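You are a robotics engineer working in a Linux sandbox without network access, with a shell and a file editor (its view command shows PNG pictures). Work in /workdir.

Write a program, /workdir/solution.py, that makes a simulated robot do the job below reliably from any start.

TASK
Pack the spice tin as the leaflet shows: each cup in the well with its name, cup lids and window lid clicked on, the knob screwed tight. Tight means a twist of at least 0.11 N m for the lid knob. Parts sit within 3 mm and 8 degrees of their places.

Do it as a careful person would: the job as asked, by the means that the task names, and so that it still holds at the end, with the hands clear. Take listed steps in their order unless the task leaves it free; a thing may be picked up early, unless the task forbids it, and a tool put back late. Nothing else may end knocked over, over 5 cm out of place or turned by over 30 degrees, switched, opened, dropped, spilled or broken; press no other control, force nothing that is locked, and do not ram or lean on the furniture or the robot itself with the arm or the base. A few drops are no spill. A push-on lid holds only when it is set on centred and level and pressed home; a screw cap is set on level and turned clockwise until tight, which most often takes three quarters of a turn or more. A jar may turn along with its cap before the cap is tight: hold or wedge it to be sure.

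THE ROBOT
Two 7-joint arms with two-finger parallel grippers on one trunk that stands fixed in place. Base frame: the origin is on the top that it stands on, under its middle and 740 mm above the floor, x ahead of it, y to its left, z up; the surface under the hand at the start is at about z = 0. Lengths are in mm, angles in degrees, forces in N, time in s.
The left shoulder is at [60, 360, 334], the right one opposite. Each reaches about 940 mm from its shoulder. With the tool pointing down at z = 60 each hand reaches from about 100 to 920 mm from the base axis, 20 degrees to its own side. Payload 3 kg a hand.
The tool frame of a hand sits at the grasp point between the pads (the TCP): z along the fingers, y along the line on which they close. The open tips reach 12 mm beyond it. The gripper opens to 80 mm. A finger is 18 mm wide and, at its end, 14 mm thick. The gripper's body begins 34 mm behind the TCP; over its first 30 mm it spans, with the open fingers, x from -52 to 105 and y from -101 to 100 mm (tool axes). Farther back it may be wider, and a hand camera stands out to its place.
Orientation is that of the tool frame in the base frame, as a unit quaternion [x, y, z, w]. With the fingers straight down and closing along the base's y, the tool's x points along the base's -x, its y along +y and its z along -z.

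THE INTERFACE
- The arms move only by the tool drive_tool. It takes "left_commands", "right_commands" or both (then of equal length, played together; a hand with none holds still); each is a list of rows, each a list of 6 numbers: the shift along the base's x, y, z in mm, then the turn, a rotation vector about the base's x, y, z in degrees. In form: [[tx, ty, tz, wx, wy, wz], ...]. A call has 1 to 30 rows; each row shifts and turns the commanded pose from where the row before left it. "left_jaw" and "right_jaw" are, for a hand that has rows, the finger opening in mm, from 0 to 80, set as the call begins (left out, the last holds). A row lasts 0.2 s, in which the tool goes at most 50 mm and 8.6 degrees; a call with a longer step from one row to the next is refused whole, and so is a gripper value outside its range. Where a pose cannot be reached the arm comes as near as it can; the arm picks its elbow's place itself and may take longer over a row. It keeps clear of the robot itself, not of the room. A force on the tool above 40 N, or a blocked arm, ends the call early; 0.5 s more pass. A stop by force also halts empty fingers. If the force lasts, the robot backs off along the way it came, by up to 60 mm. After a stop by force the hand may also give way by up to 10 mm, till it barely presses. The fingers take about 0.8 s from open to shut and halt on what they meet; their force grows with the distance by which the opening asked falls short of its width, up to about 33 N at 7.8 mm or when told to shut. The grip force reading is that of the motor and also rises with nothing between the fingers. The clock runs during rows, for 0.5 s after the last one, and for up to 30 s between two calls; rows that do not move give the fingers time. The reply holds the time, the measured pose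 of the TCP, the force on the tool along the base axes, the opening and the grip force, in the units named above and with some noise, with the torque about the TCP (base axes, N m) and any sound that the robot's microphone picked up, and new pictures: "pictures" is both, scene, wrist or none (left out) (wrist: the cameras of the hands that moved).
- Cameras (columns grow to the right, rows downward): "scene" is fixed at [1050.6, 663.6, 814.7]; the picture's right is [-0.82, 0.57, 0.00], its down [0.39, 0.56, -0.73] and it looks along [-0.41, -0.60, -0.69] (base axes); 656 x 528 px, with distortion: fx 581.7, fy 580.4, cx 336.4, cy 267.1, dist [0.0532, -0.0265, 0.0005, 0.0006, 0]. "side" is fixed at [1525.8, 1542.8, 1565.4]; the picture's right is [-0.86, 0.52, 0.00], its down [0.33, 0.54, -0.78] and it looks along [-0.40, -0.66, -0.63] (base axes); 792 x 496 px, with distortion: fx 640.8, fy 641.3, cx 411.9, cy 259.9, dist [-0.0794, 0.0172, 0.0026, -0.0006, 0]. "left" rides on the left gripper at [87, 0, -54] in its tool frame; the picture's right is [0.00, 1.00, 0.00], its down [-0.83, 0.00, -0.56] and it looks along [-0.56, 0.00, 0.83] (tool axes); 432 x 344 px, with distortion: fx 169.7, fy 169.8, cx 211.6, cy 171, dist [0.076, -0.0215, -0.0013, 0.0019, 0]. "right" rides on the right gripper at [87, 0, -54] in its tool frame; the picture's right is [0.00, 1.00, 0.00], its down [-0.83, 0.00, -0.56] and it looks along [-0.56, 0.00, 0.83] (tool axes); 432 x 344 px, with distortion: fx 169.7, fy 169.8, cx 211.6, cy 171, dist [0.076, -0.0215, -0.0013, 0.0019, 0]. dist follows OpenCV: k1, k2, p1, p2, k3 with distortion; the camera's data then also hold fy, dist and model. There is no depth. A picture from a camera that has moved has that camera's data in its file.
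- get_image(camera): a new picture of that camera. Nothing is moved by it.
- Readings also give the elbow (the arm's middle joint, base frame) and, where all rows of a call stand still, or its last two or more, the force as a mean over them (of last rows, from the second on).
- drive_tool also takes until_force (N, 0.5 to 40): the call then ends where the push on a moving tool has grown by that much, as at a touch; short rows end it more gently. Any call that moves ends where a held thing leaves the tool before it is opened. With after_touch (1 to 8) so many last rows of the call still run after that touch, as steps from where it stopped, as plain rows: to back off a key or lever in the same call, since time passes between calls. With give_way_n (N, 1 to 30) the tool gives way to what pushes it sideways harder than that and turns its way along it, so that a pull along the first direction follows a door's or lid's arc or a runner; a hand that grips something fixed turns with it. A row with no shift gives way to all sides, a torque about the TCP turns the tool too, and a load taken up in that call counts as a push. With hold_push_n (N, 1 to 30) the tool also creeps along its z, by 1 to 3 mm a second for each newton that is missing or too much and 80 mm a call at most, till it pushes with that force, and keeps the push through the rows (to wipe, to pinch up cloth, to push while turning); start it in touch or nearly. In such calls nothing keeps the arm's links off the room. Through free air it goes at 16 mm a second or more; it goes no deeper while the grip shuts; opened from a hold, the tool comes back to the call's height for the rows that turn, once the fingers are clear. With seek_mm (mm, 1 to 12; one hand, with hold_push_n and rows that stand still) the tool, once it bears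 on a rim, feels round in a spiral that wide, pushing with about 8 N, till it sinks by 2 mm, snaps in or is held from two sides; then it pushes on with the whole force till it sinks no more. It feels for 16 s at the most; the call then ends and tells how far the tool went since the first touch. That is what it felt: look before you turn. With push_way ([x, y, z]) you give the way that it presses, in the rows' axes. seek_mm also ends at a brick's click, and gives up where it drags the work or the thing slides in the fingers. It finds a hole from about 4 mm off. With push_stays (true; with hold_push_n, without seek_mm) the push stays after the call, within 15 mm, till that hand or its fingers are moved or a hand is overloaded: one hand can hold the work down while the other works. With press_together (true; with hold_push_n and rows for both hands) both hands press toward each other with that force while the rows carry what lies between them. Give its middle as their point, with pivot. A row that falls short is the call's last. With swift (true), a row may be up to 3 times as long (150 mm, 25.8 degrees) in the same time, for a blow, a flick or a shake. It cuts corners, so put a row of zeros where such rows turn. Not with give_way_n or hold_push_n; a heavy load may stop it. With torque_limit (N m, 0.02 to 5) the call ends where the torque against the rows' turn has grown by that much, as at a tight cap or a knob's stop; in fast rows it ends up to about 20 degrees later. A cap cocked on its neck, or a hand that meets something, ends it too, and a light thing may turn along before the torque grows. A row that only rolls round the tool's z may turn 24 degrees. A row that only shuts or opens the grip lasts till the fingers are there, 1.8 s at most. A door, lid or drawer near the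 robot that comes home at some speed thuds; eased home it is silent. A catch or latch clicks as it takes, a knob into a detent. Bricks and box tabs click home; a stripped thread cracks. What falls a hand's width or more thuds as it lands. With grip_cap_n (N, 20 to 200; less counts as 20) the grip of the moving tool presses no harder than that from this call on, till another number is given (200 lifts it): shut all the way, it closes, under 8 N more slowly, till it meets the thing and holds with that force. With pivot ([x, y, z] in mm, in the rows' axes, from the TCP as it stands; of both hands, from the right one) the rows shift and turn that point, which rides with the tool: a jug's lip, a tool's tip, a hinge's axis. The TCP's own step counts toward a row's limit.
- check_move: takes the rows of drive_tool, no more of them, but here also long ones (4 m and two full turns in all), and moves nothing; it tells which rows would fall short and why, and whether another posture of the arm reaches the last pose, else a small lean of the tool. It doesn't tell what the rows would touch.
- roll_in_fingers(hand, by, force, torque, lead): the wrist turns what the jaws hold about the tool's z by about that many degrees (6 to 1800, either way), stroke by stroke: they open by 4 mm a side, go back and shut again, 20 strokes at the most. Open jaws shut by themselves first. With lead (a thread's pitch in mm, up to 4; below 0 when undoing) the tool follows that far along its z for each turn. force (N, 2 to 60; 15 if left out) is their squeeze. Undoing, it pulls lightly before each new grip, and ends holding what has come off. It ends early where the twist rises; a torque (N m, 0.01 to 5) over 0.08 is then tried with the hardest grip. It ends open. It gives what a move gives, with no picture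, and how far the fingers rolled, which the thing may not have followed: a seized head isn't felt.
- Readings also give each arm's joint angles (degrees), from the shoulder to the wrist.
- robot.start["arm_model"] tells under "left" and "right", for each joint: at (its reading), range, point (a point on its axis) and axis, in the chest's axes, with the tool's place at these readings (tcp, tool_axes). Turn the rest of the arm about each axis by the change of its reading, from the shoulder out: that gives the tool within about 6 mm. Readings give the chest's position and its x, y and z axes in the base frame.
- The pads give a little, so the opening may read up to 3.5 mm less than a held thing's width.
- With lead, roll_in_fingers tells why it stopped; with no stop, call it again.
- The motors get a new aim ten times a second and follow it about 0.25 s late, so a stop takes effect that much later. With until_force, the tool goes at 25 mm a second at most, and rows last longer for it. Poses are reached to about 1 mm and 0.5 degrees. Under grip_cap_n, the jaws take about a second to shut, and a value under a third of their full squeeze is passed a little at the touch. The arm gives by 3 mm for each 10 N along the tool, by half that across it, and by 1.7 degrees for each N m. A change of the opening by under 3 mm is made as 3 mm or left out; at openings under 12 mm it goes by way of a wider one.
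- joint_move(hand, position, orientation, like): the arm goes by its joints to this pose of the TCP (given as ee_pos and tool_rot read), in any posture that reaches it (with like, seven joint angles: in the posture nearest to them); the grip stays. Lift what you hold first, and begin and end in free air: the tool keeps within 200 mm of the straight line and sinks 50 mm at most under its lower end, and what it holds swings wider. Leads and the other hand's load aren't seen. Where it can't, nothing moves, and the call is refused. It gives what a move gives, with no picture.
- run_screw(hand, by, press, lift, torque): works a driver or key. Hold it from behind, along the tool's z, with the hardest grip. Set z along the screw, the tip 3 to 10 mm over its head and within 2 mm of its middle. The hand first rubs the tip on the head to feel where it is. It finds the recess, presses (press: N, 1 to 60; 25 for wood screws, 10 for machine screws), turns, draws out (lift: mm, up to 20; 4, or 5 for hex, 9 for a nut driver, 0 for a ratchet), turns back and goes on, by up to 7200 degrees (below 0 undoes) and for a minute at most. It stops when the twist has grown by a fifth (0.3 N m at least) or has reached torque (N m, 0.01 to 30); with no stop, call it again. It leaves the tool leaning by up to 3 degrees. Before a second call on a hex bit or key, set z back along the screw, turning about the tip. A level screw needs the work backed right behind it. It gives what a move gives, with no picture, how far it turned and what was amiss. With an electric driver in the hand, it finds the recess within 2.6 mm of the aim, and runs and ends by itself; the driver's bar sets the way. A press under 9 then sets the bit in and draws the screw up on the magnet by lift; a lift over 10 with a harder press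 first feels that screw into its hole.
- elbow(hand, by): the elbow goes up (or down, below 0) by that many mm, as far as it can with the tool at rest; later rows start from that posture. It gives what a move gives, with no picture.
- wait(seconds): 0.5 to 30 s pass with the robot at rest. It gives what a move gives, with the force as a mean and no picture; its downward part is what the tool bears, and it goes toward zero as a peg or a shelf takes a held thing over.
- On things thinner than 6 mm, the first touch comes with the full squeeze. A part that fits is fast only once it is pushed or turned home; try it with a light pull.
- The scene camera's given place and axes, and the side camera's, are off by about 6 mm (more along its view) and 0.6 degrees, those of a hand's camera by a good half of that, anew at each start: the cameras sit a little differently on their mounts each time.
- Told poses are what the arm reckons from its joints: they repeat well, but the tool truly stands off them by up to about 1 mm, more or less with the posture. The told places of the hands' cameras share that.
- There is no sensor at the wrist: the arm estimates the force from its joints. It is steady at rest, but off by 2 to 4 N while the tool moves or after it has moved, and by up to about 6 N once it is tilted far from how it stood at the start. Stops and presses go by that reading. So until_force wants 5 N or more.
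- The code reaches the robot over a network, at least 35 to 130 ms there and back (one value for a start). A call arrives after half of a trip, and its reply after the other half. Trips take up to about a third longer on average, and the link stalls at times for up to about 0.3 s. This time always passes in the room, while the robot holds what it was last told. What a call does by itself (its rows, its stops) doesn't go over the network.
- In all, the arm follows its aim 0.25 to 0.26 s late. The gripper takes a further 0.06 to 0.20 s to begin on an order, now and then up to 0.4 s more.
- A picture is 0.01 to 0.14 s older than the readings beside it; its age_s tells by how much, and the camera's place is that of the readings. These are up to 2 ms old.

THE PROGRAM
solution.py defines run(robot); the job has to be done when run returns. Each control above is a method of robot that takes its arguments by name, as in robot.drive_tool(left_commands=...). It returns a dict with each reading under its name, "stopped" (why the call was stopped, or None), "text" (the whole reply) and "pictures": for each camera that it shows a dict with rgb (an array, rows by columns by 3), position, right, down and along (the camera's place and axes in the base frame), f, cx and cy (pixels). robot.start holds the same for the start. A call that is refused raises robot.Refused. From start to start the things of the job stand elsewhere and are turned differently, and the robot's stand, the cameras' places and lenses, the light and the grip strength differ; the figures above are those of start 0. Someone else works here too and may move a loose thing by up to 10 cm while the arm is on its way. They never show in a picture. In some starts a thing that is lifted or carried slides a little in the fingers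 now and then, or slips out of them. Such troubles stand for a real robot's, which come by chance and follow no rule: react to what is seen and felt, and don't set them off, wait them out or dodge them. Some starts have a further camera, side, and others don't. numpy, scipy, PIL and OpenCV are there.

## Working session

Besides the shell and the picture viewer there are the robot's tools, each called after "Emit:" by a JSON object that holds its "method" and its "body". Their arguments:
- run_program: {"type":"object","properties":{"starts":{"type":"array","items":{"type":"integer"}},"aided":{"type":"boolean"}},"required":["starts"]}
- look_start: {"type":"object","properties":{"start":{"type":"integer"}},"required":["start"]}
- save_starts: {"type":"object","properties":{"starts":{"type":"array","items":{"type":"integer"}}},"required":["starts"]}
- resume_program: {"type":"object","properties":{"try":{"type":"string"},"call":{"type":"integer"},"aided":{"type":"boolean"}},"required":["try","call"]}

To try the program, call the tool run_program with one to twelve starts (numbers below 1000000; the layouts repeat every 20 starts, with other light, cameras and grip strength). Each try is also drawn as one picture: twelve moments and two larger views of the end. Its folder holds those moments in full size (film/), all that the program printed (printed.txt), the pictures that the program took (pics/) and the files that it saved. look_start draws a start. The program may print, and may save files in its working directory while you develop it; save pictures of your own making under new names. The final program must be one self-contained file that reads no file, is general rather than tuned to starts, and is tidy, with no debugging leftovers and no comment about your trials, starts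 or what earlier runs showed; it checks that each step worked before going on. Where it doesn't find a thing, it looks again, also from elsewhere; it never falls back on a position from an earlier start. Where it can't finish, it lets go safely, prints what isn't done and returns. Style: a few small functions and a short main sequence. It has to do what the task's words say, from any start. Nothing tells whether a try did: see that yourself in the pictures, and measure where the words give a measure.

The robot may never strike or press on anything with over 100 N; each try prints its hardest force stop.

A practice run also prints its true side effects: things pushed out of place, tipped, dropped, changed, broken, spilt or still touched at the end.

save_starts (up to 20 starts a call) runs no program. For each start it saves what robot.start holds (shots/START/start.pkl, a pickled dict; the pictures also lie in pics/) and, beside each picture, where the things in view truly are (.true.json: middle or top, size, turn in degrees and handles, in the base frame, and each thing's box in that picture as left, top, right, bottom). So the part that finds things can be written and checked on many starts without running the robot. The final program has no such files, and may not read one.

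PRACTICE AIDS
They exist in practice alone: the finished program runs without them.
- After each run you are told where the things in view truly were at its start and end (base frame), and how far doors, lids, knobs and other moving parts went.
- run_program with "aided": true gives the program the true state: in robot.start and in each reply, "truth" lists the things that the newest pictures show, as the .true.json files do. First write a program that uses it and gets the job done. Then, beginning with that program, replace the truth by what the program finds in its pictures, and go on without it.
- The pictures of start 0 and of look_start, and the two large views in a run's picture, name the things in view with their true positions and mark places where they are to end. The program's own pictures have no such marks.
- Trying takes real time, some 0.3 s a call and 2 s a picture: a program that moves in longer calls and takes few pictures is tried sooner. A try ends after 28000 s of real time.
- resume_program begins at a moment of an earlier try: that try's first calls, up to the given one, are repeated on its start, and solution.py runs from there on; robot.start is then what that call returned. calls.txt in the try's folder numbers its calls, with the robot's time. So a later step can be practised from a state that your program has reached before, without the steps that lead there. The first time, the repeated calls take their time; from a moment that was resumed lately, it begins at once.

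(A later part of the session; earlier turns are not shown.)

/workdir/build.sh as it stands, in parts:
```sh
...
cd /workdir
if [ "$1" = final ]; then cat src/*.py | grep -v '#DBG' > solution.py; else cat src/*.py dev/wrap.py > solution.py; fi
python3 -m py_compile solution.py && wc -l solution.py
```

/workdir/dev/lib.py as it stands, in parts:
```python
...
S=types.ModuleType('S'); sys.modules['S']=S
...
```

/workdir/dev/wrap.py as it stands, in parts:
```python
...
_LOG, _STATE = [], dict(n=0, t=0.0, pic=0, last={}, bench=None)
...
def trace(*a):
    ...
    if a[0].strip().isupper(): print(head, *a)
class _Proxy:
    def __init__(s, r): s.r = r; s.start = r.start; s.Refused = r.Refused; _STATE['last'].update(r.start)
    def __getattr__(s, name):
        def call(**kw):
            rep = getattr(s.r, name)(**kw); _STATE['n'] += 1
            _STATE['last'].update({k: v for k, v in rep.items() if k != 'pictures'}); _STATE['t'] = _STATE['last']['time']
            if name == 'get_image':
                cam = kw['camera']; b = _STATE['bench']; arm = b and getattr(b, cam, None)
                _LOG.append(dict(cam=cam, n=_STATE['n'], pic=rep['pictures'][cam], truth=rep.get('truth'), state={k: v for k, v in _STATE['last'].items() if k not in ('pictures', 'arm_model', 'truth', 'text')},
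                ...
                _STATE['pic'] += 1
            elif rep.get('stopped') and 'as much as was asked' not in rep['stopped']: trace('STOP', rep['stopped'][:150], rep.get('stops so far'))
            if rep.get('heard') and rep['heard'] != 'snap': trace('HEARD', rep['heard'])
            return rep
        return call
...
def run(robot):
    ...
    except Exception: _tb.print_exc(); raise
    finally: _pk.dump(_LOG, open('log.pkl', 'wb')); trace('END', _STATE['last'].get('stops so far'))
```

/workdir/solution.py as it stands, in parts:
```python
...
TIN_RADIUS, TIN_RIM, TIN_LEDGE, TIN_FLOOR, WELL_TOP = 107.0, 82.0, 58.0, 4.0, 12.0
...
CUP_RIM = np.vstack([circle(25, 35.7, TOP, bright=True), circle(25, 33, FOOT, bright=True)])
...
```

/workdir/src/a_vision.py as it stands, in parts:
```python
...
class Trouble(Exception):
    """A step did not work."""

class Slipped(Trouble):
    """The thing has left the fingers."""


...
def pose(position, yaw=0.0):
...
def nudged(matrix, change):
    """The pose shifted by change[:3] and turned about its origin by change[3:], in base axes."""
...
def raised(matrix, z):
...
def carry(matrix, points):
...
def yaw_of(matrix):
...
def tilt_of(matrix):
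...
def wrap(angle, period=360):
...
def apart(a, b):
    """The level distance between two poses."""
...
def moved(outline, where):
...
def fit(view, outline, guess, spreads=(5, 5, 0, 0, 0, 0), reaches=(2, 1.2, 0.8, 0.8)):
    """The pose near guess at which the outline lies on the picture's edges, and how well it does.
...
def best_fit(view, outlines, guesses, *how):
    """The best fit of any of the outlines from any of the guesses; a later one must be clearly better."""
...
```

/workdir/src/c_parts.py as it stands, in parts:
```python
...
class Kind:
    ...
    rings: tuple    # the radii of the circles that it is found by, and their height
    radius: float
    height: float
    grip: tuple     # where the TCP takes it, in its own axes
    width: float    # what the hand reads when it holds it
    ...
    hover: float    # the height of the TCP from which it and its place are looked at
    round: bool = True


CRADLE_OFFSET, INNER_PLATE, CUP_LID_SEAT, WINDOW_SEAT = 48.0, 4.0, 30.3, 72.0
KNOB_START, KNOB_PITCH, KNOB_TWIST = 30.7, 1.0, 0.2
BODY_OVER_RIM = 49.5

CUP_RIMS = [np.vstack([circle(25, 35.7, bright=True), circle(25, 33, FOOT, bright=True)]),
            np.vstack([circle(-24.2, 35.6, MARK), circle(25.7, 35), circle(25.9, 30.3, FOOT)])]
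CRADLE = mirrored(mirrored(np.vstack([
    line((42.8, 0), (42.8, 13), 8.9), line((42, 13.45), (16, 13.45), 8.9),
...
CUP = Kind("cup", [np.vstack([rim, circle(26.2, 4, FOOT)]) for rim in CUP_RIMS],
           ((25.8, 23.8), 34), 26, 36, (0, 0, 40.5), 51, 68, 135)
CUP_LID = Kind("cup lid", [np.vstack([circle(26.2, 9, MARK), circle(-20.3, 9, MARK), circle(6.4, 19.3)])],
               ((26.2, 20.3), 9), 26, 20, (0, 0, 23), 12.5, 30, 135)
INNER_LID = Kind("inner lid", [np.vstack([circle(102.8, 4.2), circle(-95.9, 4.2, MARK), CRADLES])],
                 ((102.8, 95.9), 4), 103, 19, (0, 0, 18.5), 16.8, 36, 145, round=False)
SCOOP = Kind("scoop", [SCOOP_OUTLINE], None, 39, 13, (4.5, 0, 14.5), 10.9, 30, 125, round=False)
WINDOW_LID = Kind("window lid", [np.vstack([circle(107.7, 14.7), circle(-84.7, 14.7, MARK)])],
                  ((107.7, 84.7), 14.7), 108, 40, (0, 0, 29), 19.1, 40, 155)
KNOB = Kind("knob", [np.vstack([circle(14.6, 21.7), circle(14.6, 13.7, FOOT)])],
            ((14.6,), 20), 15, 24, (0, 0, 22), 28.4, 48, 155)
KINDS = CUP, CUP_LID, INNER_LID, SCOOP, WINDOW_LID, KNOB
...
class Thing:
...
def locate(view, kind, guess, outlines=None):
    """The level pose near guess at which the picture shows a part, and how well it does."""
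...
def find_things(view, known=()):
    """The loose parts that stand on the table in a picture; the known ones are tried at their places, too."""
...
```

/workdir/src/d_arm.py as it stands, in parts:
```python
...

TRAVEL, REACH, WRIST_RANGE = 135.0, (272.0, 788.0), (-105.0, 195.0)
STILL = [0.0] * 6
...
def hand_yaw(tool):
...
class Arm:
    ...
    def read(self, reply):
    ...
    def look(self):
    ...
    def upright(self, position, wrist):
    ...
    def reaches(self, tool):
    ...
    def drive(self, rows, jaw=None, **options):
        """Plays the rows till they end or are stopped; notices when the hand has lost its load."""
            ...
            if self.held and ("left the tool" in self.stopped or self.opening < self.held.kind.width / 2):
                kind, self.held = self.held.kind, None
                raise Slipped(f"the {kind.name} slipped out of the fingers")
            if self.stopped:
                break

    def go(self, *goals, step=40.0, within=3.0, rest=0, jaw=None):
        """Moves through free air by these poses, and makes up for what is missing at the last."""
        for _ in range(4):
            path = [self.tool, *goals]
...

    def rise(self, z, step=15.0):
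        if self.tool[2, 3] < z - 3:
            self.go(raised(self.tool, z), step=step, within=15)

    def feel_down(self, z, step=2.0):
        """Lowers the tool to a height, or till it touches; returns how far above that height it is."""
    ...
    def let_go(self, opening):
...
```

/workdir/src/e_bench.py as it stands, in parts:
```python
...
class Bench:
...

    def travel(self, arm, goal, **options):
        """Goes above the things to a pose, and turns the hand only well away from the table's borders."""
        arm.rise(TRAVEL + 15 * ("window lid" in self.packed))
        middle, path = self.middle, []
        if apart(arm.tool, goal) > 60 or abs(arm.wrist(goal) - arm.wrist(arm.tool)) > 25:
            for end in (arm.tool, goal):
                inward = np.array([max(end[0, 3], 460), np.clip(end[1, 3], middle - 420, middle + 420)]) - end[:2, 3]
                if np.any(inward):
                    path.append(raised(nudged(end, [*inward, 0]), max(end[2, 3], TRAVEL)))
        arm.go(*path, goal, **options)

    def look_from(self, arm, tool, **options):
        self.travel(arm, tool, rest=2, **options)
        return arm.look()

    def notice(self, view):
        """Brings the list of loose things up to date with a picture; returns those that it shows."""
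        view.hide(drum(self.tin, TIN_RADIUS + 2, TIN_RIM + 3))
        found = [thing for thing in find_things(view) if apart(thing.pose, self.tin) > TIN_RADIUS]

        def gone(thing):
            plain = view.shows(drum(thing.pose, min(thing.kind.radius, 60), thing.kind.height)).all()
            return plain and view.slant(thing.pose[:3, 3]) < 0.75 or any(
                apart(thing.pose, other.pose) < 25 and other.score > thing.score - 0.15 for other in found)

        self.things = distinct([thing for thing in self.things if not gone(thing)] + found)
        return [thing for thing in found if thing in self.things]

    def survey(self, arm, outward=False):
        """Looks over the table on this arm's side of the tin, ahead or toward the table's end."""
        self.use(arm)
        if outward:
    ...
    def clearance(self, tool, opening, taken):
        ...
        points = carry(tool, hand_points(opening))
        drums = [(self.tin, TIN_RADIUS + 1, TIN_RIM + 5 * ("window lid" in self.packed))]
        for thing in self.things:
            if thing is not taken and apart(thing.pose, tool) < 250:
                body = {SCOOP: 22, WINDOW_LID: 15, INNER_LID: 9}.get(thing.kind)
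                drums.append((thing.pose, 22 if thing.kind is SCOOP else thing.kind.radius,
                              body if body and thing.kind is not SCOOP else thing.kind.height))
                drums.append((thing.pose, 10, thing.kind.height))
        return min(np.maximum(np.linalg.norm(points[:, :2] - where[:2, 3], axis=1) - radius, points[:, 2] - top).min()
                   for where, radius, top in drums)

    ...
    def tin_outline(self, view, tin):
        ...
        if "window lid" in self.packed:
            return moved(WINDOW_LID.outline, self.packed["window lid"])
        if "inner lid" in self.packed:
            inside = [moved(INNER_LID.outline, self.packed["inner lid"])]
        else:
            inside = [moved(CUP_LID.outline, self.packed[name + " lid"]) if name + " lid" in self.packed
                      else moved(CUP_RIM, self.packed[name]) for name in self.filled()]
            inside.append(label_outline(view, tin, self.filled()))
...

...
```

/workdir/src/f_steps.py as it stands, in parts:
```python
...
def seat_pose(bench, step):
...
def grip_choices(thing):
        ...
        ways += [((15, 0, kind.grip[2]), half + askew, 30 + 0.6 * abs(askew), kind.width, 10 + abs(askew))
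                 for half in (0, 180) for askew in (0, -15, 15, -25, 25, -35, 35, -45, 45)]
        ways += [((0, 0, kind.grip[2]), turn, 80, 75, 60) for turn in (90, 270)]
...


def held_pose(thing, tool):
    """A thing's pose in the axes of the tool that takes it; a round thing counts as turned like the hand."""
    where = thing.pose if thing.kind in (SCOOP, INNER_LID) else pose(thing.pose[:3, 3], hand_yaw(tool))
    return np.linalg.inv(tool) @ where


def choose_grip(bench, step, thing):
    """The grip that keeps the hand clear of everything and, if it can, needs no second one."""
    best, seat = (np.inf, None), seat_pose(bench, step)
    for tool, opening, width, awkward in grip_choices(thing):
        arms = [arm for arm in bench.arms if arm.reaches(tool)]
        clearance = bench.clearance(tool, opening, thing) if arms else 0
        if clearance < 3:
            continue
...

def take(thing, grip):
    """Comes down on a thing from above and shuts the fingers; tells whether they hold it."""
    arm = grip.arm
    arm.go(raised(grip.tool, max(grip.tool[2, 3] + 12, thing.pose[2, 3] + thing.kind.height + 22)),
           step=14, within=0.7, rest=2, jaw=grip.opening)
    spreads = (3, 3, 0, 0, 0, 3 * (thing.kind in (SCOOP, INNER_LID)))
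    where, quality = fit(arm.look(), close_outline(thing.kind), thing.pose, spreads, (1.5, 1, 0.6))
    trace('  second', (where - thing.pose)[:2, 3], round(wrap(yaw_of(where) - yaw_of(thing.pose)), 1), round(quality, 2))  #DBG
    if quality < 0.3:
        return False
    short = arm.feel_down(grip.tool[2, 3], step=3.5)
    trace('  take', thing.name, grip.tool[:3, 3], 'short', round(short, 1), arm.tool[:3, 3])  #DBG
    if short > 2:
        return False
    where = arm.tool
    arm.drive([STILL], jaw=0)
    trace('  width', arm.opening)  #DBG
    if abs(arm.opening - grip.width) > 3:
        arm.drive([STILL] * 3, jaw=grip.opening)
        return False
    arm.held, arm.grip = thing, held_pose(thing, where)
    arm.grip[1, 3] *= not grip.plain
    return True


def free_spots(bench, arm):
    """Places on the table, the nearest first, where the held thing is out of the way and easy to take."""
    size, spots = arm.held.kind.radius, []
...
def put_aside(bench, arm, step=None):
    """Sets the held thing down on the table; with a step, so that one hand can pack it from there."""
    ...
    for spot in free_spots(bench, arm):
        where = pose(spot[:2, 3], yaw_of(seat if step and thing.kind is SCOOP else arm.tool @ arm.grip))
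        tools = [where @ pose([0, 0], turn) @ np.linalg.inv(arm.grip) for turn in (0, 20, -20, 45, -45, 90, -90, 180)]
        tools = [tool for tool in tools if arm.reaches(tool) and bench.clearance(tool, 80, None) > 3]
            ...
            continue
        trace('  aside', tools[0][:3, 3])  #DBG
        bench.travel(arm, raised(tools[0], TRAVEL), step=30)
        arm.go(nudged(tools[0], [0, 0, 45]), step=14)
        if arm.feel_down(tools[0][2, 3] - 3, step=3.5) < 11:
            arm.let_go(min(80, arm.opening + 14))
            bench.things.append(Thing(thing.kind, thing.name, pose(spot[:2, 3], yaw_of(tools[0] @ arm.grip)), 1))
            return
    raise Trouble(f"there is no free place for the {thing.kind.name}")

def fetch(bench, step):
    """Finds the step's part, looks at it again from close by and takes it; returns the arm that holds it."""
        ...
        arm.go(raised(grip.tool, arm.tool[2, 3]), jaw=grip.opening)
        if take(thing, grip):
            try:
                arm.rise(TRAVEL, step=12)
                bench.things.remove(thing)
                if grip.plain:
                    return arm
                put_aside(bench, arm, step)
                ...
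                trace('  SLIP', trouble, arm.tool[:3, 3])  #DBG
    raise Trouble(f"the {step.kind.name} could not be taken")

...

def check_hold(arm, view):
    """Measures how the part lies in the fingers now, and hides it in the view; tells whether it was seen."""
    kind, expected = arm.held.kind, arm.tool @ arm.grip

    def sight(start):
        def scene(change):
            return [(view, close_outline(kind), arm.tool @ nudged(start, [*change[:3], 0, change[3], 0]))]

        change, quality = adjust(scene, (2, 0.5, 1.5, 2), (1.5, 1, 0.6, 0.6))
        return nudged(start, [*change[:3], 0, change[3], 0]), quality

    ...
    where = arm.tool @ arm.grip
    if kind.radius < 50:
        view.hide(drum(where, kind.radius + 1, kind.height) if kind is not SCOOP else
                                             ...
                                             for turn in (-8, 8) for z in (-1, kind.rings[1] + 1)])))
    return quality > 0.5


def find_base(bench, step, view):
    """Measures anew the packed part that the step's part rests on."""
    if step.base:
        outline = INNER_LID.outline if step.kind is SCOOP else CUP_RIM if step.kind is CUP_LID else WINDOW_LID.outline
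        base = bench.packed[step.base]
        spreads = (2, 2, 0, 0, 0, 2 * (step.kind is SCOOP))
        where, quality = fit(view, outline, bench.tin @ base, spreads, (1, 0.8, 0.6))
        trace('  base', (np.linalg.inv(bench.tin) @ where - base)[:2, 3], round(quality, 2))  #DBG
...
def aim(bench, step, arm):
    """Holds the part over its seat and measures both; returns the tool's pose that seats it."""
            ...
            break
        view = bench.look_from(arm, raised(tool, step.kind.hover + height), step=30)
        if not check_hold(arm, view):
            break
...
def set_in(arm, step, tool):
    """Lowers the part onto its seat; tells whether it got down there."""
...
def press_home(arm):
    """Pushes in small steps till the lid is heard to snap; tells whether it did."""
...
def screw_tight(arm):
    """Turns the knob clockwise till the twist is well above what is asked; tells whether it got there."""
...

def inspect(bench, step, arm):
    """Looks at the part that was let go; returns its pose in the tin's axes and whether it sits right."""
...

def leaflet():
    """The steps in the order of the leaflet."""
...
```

```bash
cd /workdir && python3 - <<'EOF'
p='src/a_vision.py'; s=open(p).read()
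s=s.replace('''class Slipped(Trouble):
    """The thing has left the fingers."""
''','''class Astray(Trouble):
    """A part has left the fingers and is not known to sit where it should."""

    def __init__(self, arm, thing):
        super().__init__(f"the {thing.kind.name} has gone astray")
        self.arm, self.thing = arm, thing
''')
open(p,'w').write(s)

p='src/d_arm.py'; s=open(p).read()
s=s.replace('''                kind, self.held = self.held.kind, None
                raise Slipped(f"the {kind.name} slipped out of the fingers")
''','''                thing, self.held = self.held, None
                thing.pose = self.tool @ self.grip
                trace('SLIP', thing.name, self.tool[:3, 3], self.sounds[-12:])  #DBG
                raise Astray(self, thing)
''')
s=s.replace("TRAVEL, REACH, WRIST_RANGE = 135.0,","TRAVEL, LOW_CARRY, REACH, WRIST_RANGE = 135.0, 45.0,")
s=s.replace('''    def rise(self, z, step=15.0):
        if self.tool[2, 3] < z - 3:
            self.go(raised(self.tool, z), step=step, within=15)
''','''    def rise(self, z):
        if self.tool[2, 3] < z - 3:
            self.go(raised(self.tool, z), step=12 if self.held else 20, within=15)

    def low_level(self):
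        """The tool's height at which the held thing just passes over what lies on the table."""
        return LOW_CARRY + self.tool[2, 3] - (self.tool @ self.grip)[2, 3]
''')
s=s.replace('''    def go(self, *goals, step=40.0, within=3.0, rest=0, jaw=None):
        """Moves through free air by these poses, and makes up for what is missing at the last."""
''','''    def go(self, *goals, step=None, within=3.0, rest=0, jaw=None):
        """Moves through free air by these poses, and makes up for what is missing at the last."""
        step = step or (22 if self.held else 40)
''')
open(p,'w').write(s)

p='src/e_bench.py'; s=open(p).read()
a=s.index('    def travel('); b=s.index('    def look_from(')
s=s[:a]+'''    def travel(self, arm, goal, **options):
        """Goes above the things to a pose, and turns the hand only well away from the table's borders."""
        path = [arm.tool, goal]
        if apart(*path) > 60 or abs(arm.wrist(goal) - arm.wrist(arm.tool)) > 25:
            inner = np.clip([end[:2, 3] for end in path], [460, self.middle - 420], [900, self.middle + 420])
            path[1:1] = [nudged(end, [*(point - end[:2, 3]), 0]) for end, point in zip(path, inner)]
        way = np.vstack([np.linspace(start[:2, 3], end[:2, 3], 20) for start, end in zip(path, path[1:])])
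        low = arm.held and self.beside_tin(way, arm.held.kind.radius + 15).all()
        level = arm.low_level() if low else TRAVEL + 15 * ("window lid" in self.packed)
        arm.rise(level)
        arm.go(*[raised(end, max(end[2, 3], level)) for end in path[1:]], **options)

    def beside_tin(self, points, margin):
        return np.linalg.norm(points - self.tin[:2, 3], axis=-1) > TIN_RADIUS + margin

    def bring(self, arm, goal):
        """Carries the held thing toward a pose over the tin, low and over bare table as far as it can."""
        size = arm.held.kind.radius
        spots = np.array([(x, self.middle + y) for x in range(480, 721, 20) for y in range(-400, 401, 20)])
        low, high = (np.linspace(np.tile(end[:2, 3], (len(spots), 1)), spots, 30) for end in (arm.tool, goal))
        cost = np.where(self.beside_tin(low, size + 20).all(0), 0, np.inf)
        for way, weight in ((low, 1), (high, 2)):
            risky = ~self.beside_tin(way, size)
            for thing in self.things:
                risky |= np.linalg.norm(way - thing.pose[:2, 3], axis=-1) < thing.kind.radius + size
            cost += np.linalg.norm(way[-1] - way[0], axis=1) * (weight + 6 * risky.mean(0))
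        stop = arm.upright([*spots[cost.argmin()], 0], arm.wrist(goal))
        if size < 50 and cost.min() < np.inf and arm.reaches(stop):
            self.travel(arm, stop, within=10)

'''+s[b:]
s=s.replace("find_things(view) if","find_things(view, self.things) if")
s=s.replace("moved(WINDOW_LID.outline,","moved(WINDOW_LID.outlines[0],").replace("moved(INNER_LID.outline,","moved(INNER_LID.outlines[0],").replace("moved(CUP_LID.outline,","moved(CUP_LID.outlines[0],").replace("moved(CUP_RIM,","moved(CUP_RIMS[0],")
a=s.index('        drums = [(self.tin'); b=s.index('        return min(np.maximum(')
s=s[:a]+'''        drums = [(self.tin, TIN_RADIUS + 1, TIN_RIM + 5 * ("window lid" in self.packed))]
        for thing in self.things:
            if thing is not taken and apart(thing.pose, tool) < 250:
                drums += [(thing.pose @ pose([x, 0]), radius, thing.pose[2, 3] + top) for x, radius, top in thing.kind.body]
'''+s[b:]
open(p,'w').write(s)

p='src/c_parts.py'; s=open(p).read()
s=s.replace('''    radius: float
    height: float
''','''    body: list      # the upright cylinders that it fills: place along its x, radius, height
''')
s=s.replace('''    round: bool = True
''','''    round: bool = True

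    @property
    def radius(self):
        return max(abs(x) + radius for x, radius, _ in self.body)

    @property
    def height(self):
        return max(height for _, _, height in self.body)
''')
s=s.replace("34), 26, 36,","34), [(0, 26, 36)],").replace("9), 26, 20,","9), [(0, 26, 9), (0, 7, 20)],").replace("4), 103, 19,","4), [(0, 103, 9), (0, 9, 19)],")
s=s.replace("None, 39, 13, (4.5","None,\n             [(x, 10, 13) for x in (-29, -15, 0, 15, 29)], (4.5").replace("14.7), 108, 40,","14.7), [(0, 108, 15), (0, 10, 40)],").replace("20), 15, 24,","20), [(0, 15, 24)],")
open(p,'w').write(s)

p='src/f_steps.py'; s=open(p).read()
a=s.index('def held_pose'); b=s.index('def choose_grip')
s=s[:a]+'''def held_pose(thing, tool):
    """A thing's pose in the axes of the tool once the fingers have shut on it and turned it their way."""
    askew = wrap(hand_yaw(tool) - yaw_of(thing.pose), 90)
    if thing.kind.round:
        where = pose(thing.pose[:3, 3], hand_yaw(tool))
    elif thing.kind is SCOOP:
        where = pose(tool[:2, 3], askew) @ pose(-tool[:2, 3]) @ thing.pose
    else:
        where = thing.pose
    return np.linalg.inv(tool) @ where


'''+s[b:]
s=s.replace("-35, 35, -45, 45)","-35, 35, -43, 43)")
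a=s.index('def take('); b=s.index('def free_spots')
s=s[:a]+'''def take(thing, grip):
    """Comes down to a thing, looks once more and shuts the fingers; tells whether they hold it."""
    arm, kind = grip.arm, thing.kind
    above = max(grip.tool[2, 3] + 12, thing.pose[2, 3] + kind.height + 22)
    arm.go(raised(grip.tool, above), step=14, rest=2, jaw=grip.opening)
    where, quality = locate(arm.look(), kind, thing.pose, kind.outlines[-1:])
    trace('  second', (where - thing.pose)[:2, 3], round(wrap(yaw_of(where) - yaw_of(thing.pose)), 1), round(quality, 2))  #DBG
    if quality < 0.42:
        return False
    tool, thing.pose = where @ np.linalg.inv(thing.pose) @ grip.tool, where
    arm.go(raised(tool, above), within=0.5)
    short = arm.feel_down(tool[2, 3], step=3.5)
    trace('  take', thing.name, tool[:3, 3], 'short', round(short, 1), arm.tool[:3, 3])  #DBG
    if short > 2:
        return False
    arm.grip = held_pose(thing, arm.tool)
    arm.grip[1, 3] *= not grip.plain
    arm.drive([STILL], jaw=0)
    trace('  width', arm.opening)  #DBG
    if abs(arm.opening - grip.width) > 3:
        arm.drive([STILL] * 3, jaw=grip.opening)
        return False
    arm.held = thing
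    return True


'''+s[b:]
a=s.index("        trace('  aside'"); b=s.index('    raise Trouble(f"there is no free')
s=s[:a]+'''        trace('  aside', tools[0][:3, 3])  #DBG
        bench.travel(arm, tools[0])
        if arm.feel_down(tools[0][2, 3] - 3, step=4) < 11:
            arm.let_go(min(80, arm.opening + 14))
            bench.things.append(Thing(thing.kind, thing.name, tools[0] @ arm.grip, 1))
            return
'''+s[b:]
s=s.replace('''        where = pose(spot[:2, 3], yaw_of(seat if step and thing.kind is SCOOP else arm.tool @ arm.grip))
''','''        where = pose(spot[:2, 3], yaw_of(seat if step and thing.kind is SCOOP else arm.tool @ arm.grip))
''')
a=s.index("        if take(thing, grip):"); b=s.index('    raise Trouble(f"the {step.kind.name} could not be taken')
s=s[:a]+'''        if take(thing, grip):
            bench.things.remove(thing)
            if grip.plain:
                return arm
            put_aside(bench, arm, step)
'''+s[b:]
a=s.index('def check_hold'); b=s.index('    if kind.radius < 50:')
s=s[:a]+'''def check_hold(arm, view):
    """Measures how the part lies in the fingers now, and hides it in the view; tells whether it was seen."""
    kind, expected = arm.held.kind, arm.tool @ arm.grip
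    slides = [expected @ pose([x, 0, z]) for z in (0, -3) for x in (0, -3, 3)]
    where, quality = best_fit(view, kind.outlines[-1:], slides, (2, 0.5, 1, 0, 1.5, 0), (1.5, 1, 0.6, 0.6))
    trace('  hold', (np.linalg.inv(expected) @ where)[:3, 3], 'tilt', round(tilt_of(where), 1), round(quality, 2))  #DBG
    if quality > 0.45:
        arm.grip = np.linalg.inv(arm.tool) @ where
    where = arm.tool @ arm.grip
'''+s[b:]
s=s.replace('''    return quality > 0.5


def find_base''','''    return quality > 0.45


def find_base''')
s=s.replace('''        outline = INNER_LID.outline if step.kind is SCOOP else CUP_RIM if step.kind is CUP_LID else WINDOW_LID.outline
''','''        outlines = {SCOOP: INNER_LID.outlines, CUP_LID: CUP_RIMS, KNOB: WINDOW_LID.outlines}[step.kind]
''')
s=s.replace("fit(view, outline, bench.tin @ base, spreads, (1, 0.8, 0.6))","best_fit(view, outlines, [bench.tin @ base], spreads, (1, 0.8, 0.6))")
s=s.replace('''        view = bench.look_from(arm, raised(tool, step.kind.hover + height), step=30)
''','''        if arm.tool[2, 3] < arm.low_level() and bench.beside_tin(arm.tool[:2, 3], 0):
            bench.bring(arm, tool)
        view = bench.look_from(arm, raised(tool, step.kind.hover + height))
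''')
a=s.index('def inspect('); b=s.index('def leaflet')
s=s[:a]+'''def sits_right(bench, step, arm):
    """Looks at the part that was let go, if need be from two sides, and notes it as packed if it is."""
    seat = nudged(seat_pose(bench, step), [0, 0, -KNOB_TRAVEL * (step.kind is KNOB)])
    outlines = CUP_RIMS if step.kind is CUP else None
    above = raised(arm.tool, step.kind.hover)
    for tool in (above, arm.upright(above[:3, 3] + [0, 0, 30], arm.wrist(above) - 60 * np.sign(arm.wrist(above) - 45))):
        where, quality = locate(bench.look_from(arm, tool), step.kind, seat, outlines)
        trace('  inspect', (where - seat)[:2, 3], round(wrap(yaw_of(where) - yaw_of(seat)), 1), round(quality, 2))  #DBG
        if quality > 0.5 and apart(where, seat) < 2.8 and abs(wrap(yaw_of(where) - yaw_of(seat))) < 6:
            bench.packed[step.key] = np.linalg.inv(bench.tin) @ where
            return True
    return False


def fasten(bench, step, arm):
    """Makes the part fast on its seat and lets it go; tells whether it is packed."""
    thing = arm.held
    if step.kind in (CUP_LID, WINDOW_LID):
        if press_home(arm):
            arm.let_go(arm.opening + 11)
            bench.packed[step.key] = np.linalg.inv(bench.tin) @ seat_pose(bench, step)
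        return not arm.held
    thing.pose = arm.tool @ arm.grip
    if step.kind is not KNOB:
        arm.let_go(arm.opening + (7 if step.kind is CUP else 11))
    elif not screw_tight(arm):
        raise Trouble("the knob does not get tight")
    if not sits_right(bench, step, arm):
        raise Astray(arm, thing)
    return True


def recover(bench, arm, thing):
    """Looks for a part that has gone astray."""
    spot = np.clip(thing.pose[:2, 3], [430, bench.middle - 450], [700, bench.middle + 450])
    before = sum(other.name == thing.name for other in bench.things)
    for wrist, z in ((0, 210), (80, 190), (-80, 190), (160, 190)):
        bench.notice(bench.look_from(arm, arm.upright([*spot, z], wrist), jaw=80))
        if wrist == 0: report(thing)  #DBG
        if sum(other.name == thing.name for other in bench.things) > before:
            return
    raise Trouble(f"the {thing.kind.name} that went astray is not to be found")


def pack(bench, step):
    arm = None
    for attempt in range(12):
        try:
            if not (arm and arm.held):
                arm = fetch(bench, step)
            tool = aim(bench, step, arm)
            if tool is not None and set_in(arm, step, tool) and fasten(bench, step, arm):
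                return
            trace('AGAIN', step.key, 'no aim' if tool is None else '')  #DBG
            if tool is None or attempt % 3 == 2:
                put_aside(bench, arm, step)
        except Astray as astray:
            recover(bench, astray.arm, astray.thing)
    raise Trouble(f"the {step.kind.name} does not go into its place")


'''+s[b:]
open(p,'w').write(s)
p='src/c_parts.py'; s=open(p).read()
s=s.replace("KNOB_START, KNOB_PITCH, KNOB_TWIST = 30.7, 1.0, 0.2","KNOB_START, KNOB_TRAVEL, KNOB_PITCH, KNOB_TWIST = 30.7, 3.9, 1.0, 0.2")
open(p,'w').write(s)
p='dev/wrap.py'; s=open(p).read()
s=s.replace('''class _Proxy:''','''def report(thing):
    tr = _LOG[-1]['truth'] or []
    same = [t for t in tr if (t['name'] == thing.name + ' cup' if thing.kind is CUP else t['name'].endswith(thing.kind.name) or (thing.kind is KNOB and 'knob' in t['name']))]
    same.sort(key=lambda t: np.hypot(*(t['centre'][:2] - thing.pose[:2, 3])))
    trace('FELL', [(t['name'], t['centre'], t['tilt'], t['foot_top_z']) for t in same[:1]], 'tin', _STATE['bench'].tin[:2, 3])
class _Proxy:''')
s=s.replace("elif rep.get('stopped') and 'as much as was asked' not in rep['stopped']:","elif rep.get('stopped') and not any(k in rep['stopped'] for k in ('as much as was asked', 'left the tool', 'rose to the torque')):")
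s=s.replace("rep['heard'] != 'snap'","rep['heard'] not in ('snap', 'thud')")
s=s.replace("trace('END', _STATE['last'].get('stops so far'))","trace('END', len(_STATE['bench'].packed), _STATE['last'].get('stops so far') or '')")
open(p,'w').write(s)
EOF
grep -n "\.outline\b\|Slipped\|CUP_RIM\b\|close_outline" src/*.py; ./build.sh; python3 -m pyflakes solution.py 2>/dev/null | head
```

```text
1259 solution.py
```

Emit:
{"method": "run_program", "body": {"starts": [32,33], "aided": true}}

```text
start 32: the program ran to its end; ended at 808 s after 543 calls; force stops 0; side effects: none; picture: runs/019_start32/film.png
truly, at the start (base frame, mm): spice tin middle [501.0, -97.0, 41.0], turned -179.0 degrees; turmeric cup middle [704.0, -343.0, 18.0], turned 87.0 degrees; chilli cup middle [665.0, -518.0, 18.0], turned 45.0 degrees; mint cup middle [694.0, -272.0, 18.0], turned 1.0 degrees; cumin cup middle [714.0, -89.0, 18.0], turned -35.0 degrees; salt cup middle [718.0, -198.0, 18.0], turned -104.0 degrees; mustard cup middle [729.0, -424.0, 18.0], turned 174.0 degrees; rock salt cup middle [286.0, -434.0, 18.0], turned -89.0 degrees; inner lid middle [520.0, -335.0, 10.0], turned 90.0 degrees; spice scoop middle [644.0, -217.0, 7.0], turned 90.0 degrees; spice scoop middle [650.0, -51.0, 7.0], turned 89.0 degrees; cup lid middle [711.0, 5.0, 10.0], turned 86.0 degrees; cup lid middle [721.0, 78.0, 10.0], turned 95.0 degrees; cup lid middle [712.0, 157.0, 10.0], turned 83.0 degrees; cup lid middle [695.0, 251.0, 10.0], turned -153.0 degrees; cup lid middle [673.0, 363.0, 10.0], turned 31.0 degrees
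truly, at the end (base frame, mm): spice tin middle [501.0, -97.0, 41.0], turned -179.0 degrees; turmeric cup middle [502.0, -97.0, 22.0], turned 28.0 degrees; chilli cup middle [434.0, -98.0, 22.0], turned -134.0 degrees; mint cup middle [469.0, -154.0, 22.0], turned 32.0 degrees; cumin cup middle [535.0, -155.0, 22.0], turned -134.0 degrees; salt cup middle [568.0, -97.0, 22.0], turned -133.0 degrees; mustard cup middle [535.0, -40.0, 22.0], turned -132.0 degrees; rock salt cup middle [467.0, -39.0, 22.0], turned 32.0 degrees; inner lid middle [502.0, -97.0, 68.0], turned -179.0 degrees; spice scoop middle [644.0, -217.0, 7.0], turned 90.0 degrees; spice scoop middle [507.0, -49.0, 71.0], turned -179.0 degrees; cup lid middle [502.0, -97.0, 44.0], turned 137.0 degrees; cup lid middle [434.0, -98.0, 44.0], turned -44.0 degrees; cup lid middle [469.0, -154.0, 44.0], turned 0.0 degrees; cup lid middle [535.0, -155.0, 44.0], turned 177.0 degrees; cup lid middle [535.0, -40.0, 44.0], turned 110.0 degrees
[465 p73 676s] SLIP inner lid [ 519.2 -335.   102.9] 
[468 p74 678s] FELL [('inner lid', [519.0, -335.0, 10.0], 0, [0.0, 19.0])] tin [501.5 -96.2]
[535 p86 783s] FELL [('spice scoop', [507.0, -49.0, 71.0], 4, [62.0, 80.0])] tin [501.9 -96. ]
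Stopped: the scoop that went astray is not to be found.
Not done: first scoop, second scoop, window lid, knob
[543 p89 808s] END 15

start 33: the program ran to its end; ended at 1029 s after 597 calls; force stops 0; side effects: none; picture: runs/019_start33/film.png
truly, at the start (base frame, mm): spice tin middle [499.0, -89.0, 41.0], turned 98.0 degrees; turmeric cup middle [661.0, -333.0, 18.0], turned 82.0 degrees; chilli cup middle [719.0, -567.0, 18.0], turned -137.0 degrees; mint cup middle [721.0, -256.0, 18.0], turned 87.0 degrees; cumin cup middle [684.0, -81.0, 18.0], turned 80.0 degrees; salt cup middle [704.0, -173.0, 18.0], turned 92.0 degrees; mustard cup middle [696.0, -466.0, 18.0], turned -9.0 degrees; rock salt cup middle [547.0, -610.0, 18.0], turned -22.0 degrees; inner lid middle [477.0, -351.0, 10.0], turned 102.0 degrees; spice scoop middle [650.0, -232.0, 7.0], turned 92.0 degrees; spice scoop middle [648.0, 94.0, 7.0], turned 92.0 degrees; cup lid middle [706.0, 7.0, 10.0], turned 101.0 degrees; cup lid middle [709.0, 96.0, 10.0], turned 4.0 degrees; cup lid middle [700.0, 244.0, 10.0], turned -105.0 degrees; cup lid middle [598.0, 330.0, 10.0], turned -179.0 degrees; cup lid middle [713.0, 355.0, 10.0], turned 41.0 degrees
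truly, at the end (base frame, mm): spice tin middle [499.0, -91.0, 41.0], turned 98.0 degrees; turmeric cup middle [501.0, -91.0, 22.0], turned 42.0 degrees; chilli cup middle [491.0, -27.0, 22.0], turned -40.0 degrees; mint cup middle [437.0, -66.0, 22.0], turned -69.0 degrees; cumin cup middle [447.0, -133.0, 22.0], turned 147.0 degrees; salt cup middle [510.0, -157.0, 22.0], turned 158.0 degrees; mustard cup middle [562.0, -115.0, 22.0], turned -40.0 degrees; rock salt cup middle [552.0, -49.0, 22.0], turned 98.0 degrees; inner lid middle [499.0, -91.0, 68.0], turned 99.0 degrees; spice scoop middle [453.0, -103.0, 71.0], turned 99.0 degrees; spice scoop middle [547.0, -84.0, 69.0], turned 99.0 degrees; cup lid middle [501.0, -91.0, 44.0], turned -120.0 degrees; cup lid middle [552.0, -49.0, 44.0], turned 83.0 degrees; cup lid middle [491.0, -27.0, 44.0], turned -158.0 degrees; cup lid middle [447.0, -133.0, 44.0], turned 61.0 degrees; cup lid middle [562.0, -115.0, 44.0], turned 41.0 degrees
[107 p30 184s] SLIP mint [ 640.5 -328.8   85.4] 
[110 p31 190s] FELL [('mint cup', [636.0, -316.0, 18.0], 0, [0.0, 36.0])] tin [499.2 -88.2]
[252 p53 404s] SLIP cup lid [639.9  -8.3  68.2] 
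[255 p54 407s] FELL [('cup lid', [656.0, -3.0, 10.0], 0, [0.0, 20.0])] tin [499.1 -88.1]
[597 p94 1029s] END 19
```

```bash
cd /workdir; cl() { sed 's/array//g' | cut -c1-150; }; sed -n '/fetch first scoop/,$p' runs/019_start32/trace.txt | grep -v press | tail -14| cl; echo;  sed -n '/fetch first scoop/,$p' runs/019_start33/trace.txt | grep -v "press\|width\|aside" | cl
```

```text
[501 p80 724s]   aside [685.6  43.7  17.4]
[510 p81 751s]  fetch first scoop left yaw 1 plain True [700.   44.6] [(([700.4,  44.3]), 0.79)]
[513 p82 755s]   second [-0.3 -0.3] 2.1 0.97
[516 p82 758s]   take scoop [695.6  44.1  14.5] short 0.7 [695.3  44.3  15.2]
[517 p82 760s]   width 11.0
[522 p83 767s]   hold [ 5.4  0.6 -2.5] tilt 0.4 0.74
[522 p83 767s]   track (([501.9, -96. ]), -179.2) 0.7
[522 p83 767s]   base [-0.  0.] 0.81
[526 p83 772s]   entry [-0.1  0.2  9.2]
[527 p83 775s]   set [501.7 -47.8  79.7] gap 1.3 [502.1 -48.3  81. ] 0.3 
[531 p84 778s]   inspect [6.4 0.1] 0.7 0.71
[533 p85 781s]   inspect [-2.8  0.1] 2.5 0.63
[535 p86 783s] FELL [('spice scoop', [507.0, -49.0, 71.0], 4, [62.0, 80.0])] tin [501.9 -96. ]
[543 p89 808s] END 15 

[494 p80 765s]  fetch first scoop left yaw -88 plain True [648.1  93. ] [(([648.1,  93.6]), 0.86)]
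[497 p81 769s]   second [-0.7  0.2] -0.2 0.8
[499 p81 772s]   take scoop [647.3  98.3  14.5] short -0.1 [647.3  98.1  14.4]
[505 p82 781s]   hold [-0.   0.2  0.7] tilt 0.3 0.67
[505 p82 781s]   track (([499.8, -91.2]), 99.3) 0.69
[505 p82 781s]   base [-0.1  0. ] 0.84
[508 p82 786s]   entry [-0.1  0.   9.3]
[509 p82 788s]   set [546.4 -78.8  75.7] gap 1.0 [546.6 -79.2  76.7] 0.1 
[513 p83 792s]   inspect [ 1.  -0.7] -0.6 0.84
[516 p84 800s]  fetch second scoop right yaw -268 plain True [ 650.9 -231.6] [(([ 650.7, -231.2]), 0.81)]
[519 p85 805s]   second [0.8 1.6] -0.9 0.78
[521 p85 808s]   take scoop [ 651.4 -225.1   14.5] short 0.5 [ 651.3 -225.5   15. ]
[527 p86 818s]   hold [ 3.4 -0.  -3.3] tilt 3.7 0.84
[527 p86 818s]   track (([500.5, -90.2]), 99.6) 0.75
[527 p86 818s]   base [-0.   0.1] 0.79
[530 p86 823s]   entry [ 0.1 -0.1  9.2]
[531 p86 826s]   set [452.5 -96.2  80.2] gap -1.2 [452.6 -96.1  79. ] 0.7 
[535 p87 830s]   inspect [ 0.4 -2.4] -3.0 0.55
[538 p88 836s]  fetch window lid left yaw -40 plain True [520.1 161.9] [(([520. , 162.3]), 0.8)]
[541 p89 841s]   second [-0.5  0.2] 0.0 0.95
[546 p89 847s]   take window lid [519.6 162.5  29. ] short 0.3 [519.6 162.5  29.3]
[550 p90 854s]   hold [ 0.4  0.4 -2.7] tilt 0.5 0.86
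[550 p90 854s]   track (([499.5, -90.9]), 99.3) 0.51
[556 p90 862s]   entry [-0.3 -0.2 13.4]
[557 p90 865s]   set [499.  -91.3 104. ] gap 1.0 [498.7 -91.5 105. ] -2.4 
[570 p91 882s]  fetch knob right yaw 0 plain True [ 629.9 -526.6] [(([ 630.1, -526.5]), 0.85)]
[573 p92 887s]   second [ 0.4 -0.7] 0.0 0.89
[578 p92 892s]   take knob [ 630.5 -527.2   22. ] short -0.1 [ 630.1 -526.6   21.9]
[584 p93 904s]   hold [-0.5 -0.   0.1] tilt 0.4 0.7
[584 p93 904s]   track (([499.8, -91.1]), 99.3) 0.74
[584 p93 904s]   base [-0. -0.] 0.74
[590 p93 910s]   entry [ 0.3  1.  14.7]
[591 p93 913s]   set [499.9 -91.  124.5] gap 0.5 [499.7 -90.6 125. ] 2.3 
[592 p93 964s]    roll 720.0 [499.2 -90.2 124. ] 
[593 p93 1024s]    roll 1391.0 [499.7 -90.8 122.1] the twist at the wrist rose to the torque asked for
[596 p94 1026s]   inspect [0.4 0.2] 0.0 0.7
[597 p94 1029s] END 19 
```

```bash
cd /workdir && cat > dev/hold.py <<'EOF'
from lib import *
KK={k.name:k for k in S.KINDS}
def held_samples(runs):
    for r in runs:
        L=pickle.load(open(f'{r}/log.pkl','rb'))
        for i,l in enumerate(L):
            if not l['held'] or not l['truth']: continue
            k=KK[l['held']]; v=view(l,l['mount']); E=v.tool@l['grip']
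            t=[t for t in l['truth'] if t['foot_top_z'][0]>70 and np.hypot(*(t['centre'][:2]-E[:2,3]))<20 and k.name.split()[0] in t['name']]
            yield r,i,k,v,E,l,(t[0] if t else None)
if __name__=='__main__':
  R={}
  for r,i,k,v,E,l,t in held_samples(sorted(sum((glob.glob('runs/'+a) for a in sys.argv[1:]),[]))):
    class A: pass
    a=A(); a.held=S.Thing(k,'',None,1); a.tool=v.tool; a.grip=l['grip'].copy(); ok=S.check_hold(a,v); W=v.tool@a.grip
    est=(np.linalg.inv(E)@W)[:3,3]
    if t is None:
        if abs(est).max()>1.5 or not ok: print(r[5:],i,k.name,'est',est,round(S.tilt_of(W),1),ok,'no truth')
        continue
    h=t['size'][2]/2-(0.5 if k is S.SCOOP else 0)*0
    true=S.carry(np.linalg.inv(E),np.array(t['centre']))-[0,0,h]; estc=S.carry(np.linalg.inv(E)@W,np.array([0,0,h]))-[0,0,h]
    R.setdefault(k.name,[]).append([*(estc-true),S.tilt_of(W)-t['tilt']])
    if abs(true).max()>1.7 or abs(estc-true).max()>1.7 or not ok or t['tilt']>1: print(r[5:],i,k.name,'true',true,t['tilt'],'est',estc,round(S.tilt_of(W),1),ok)
  for k,v in R.items(): print(k,len(v),np.mean(v,0),np.std(v,0))
EOF
python3 dev/hold.py '018*' '019*'
```

```text
018_start31 97 scoop true [-3.73  0.3   0.34] 0 est [-3.93  0.25  0.76] 0.2 True
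018_start32 103 scoop true [-1.75 -0.16 -0.29] 0 est [-1.71 -0.15  0.7 ] 0.1 True
018_start32 118 scoop true [-0.06 -0.12 -2.78] 2 est [-0.43  0.08 -2.54] 1.8 True
018_start32 126 scoop true [-3.97  0.62 -0.37] 1 est [ 2.65 -0.08  0.09] 0.4 True
018_start33 48 cup true [-0.24  0.13  0.3 ] 1 est [-1.33  0.67  2.08] 1.8 True
019_start32 59 cup lid true [ 1.77 -0.34 -0.51] 0 est [ 1.58 -0.41 -1.7 ] 1.0 True
019_start32 83 scoop true [0.17 1.18 0.08] 0 est [ 5.38  0.64 -2.48] 0.4 True
019_start33 23 cup true [-1.01 -0.66 -0.6 ] 0 est [-0.95 -1.17  1.19] 0.3 True
019_start33 46 cup true [-1.29 -0.5  -0.4 ] 0 est [-1.02 -0.5   1.93] 1.3 True
019_start33 86 scoop true [-2.22  0.67 -0.3 ] 0 est [ 2.94 -0.03 -3.29] 3.7 True
019_start33 90 window lid est [ 0.44  0.43 -2.69] 0.5 True no truth
cup 34 [-0.41  0.03  0.56  0.5 ] [0.69 0.55 0.81 0.44]
cup lid 20 [-0.38 -0.07 -0.04  0.26] [0.41 0.37 0.46 0.53]
inner lid 4 [ 0.39  0.15 -0.07  0.32] [0.35 0.71 0.54 0.13]
scoop 15 [1.23 0.   0.13 0.55] [2.28 0.43 1.19 0.92]
```

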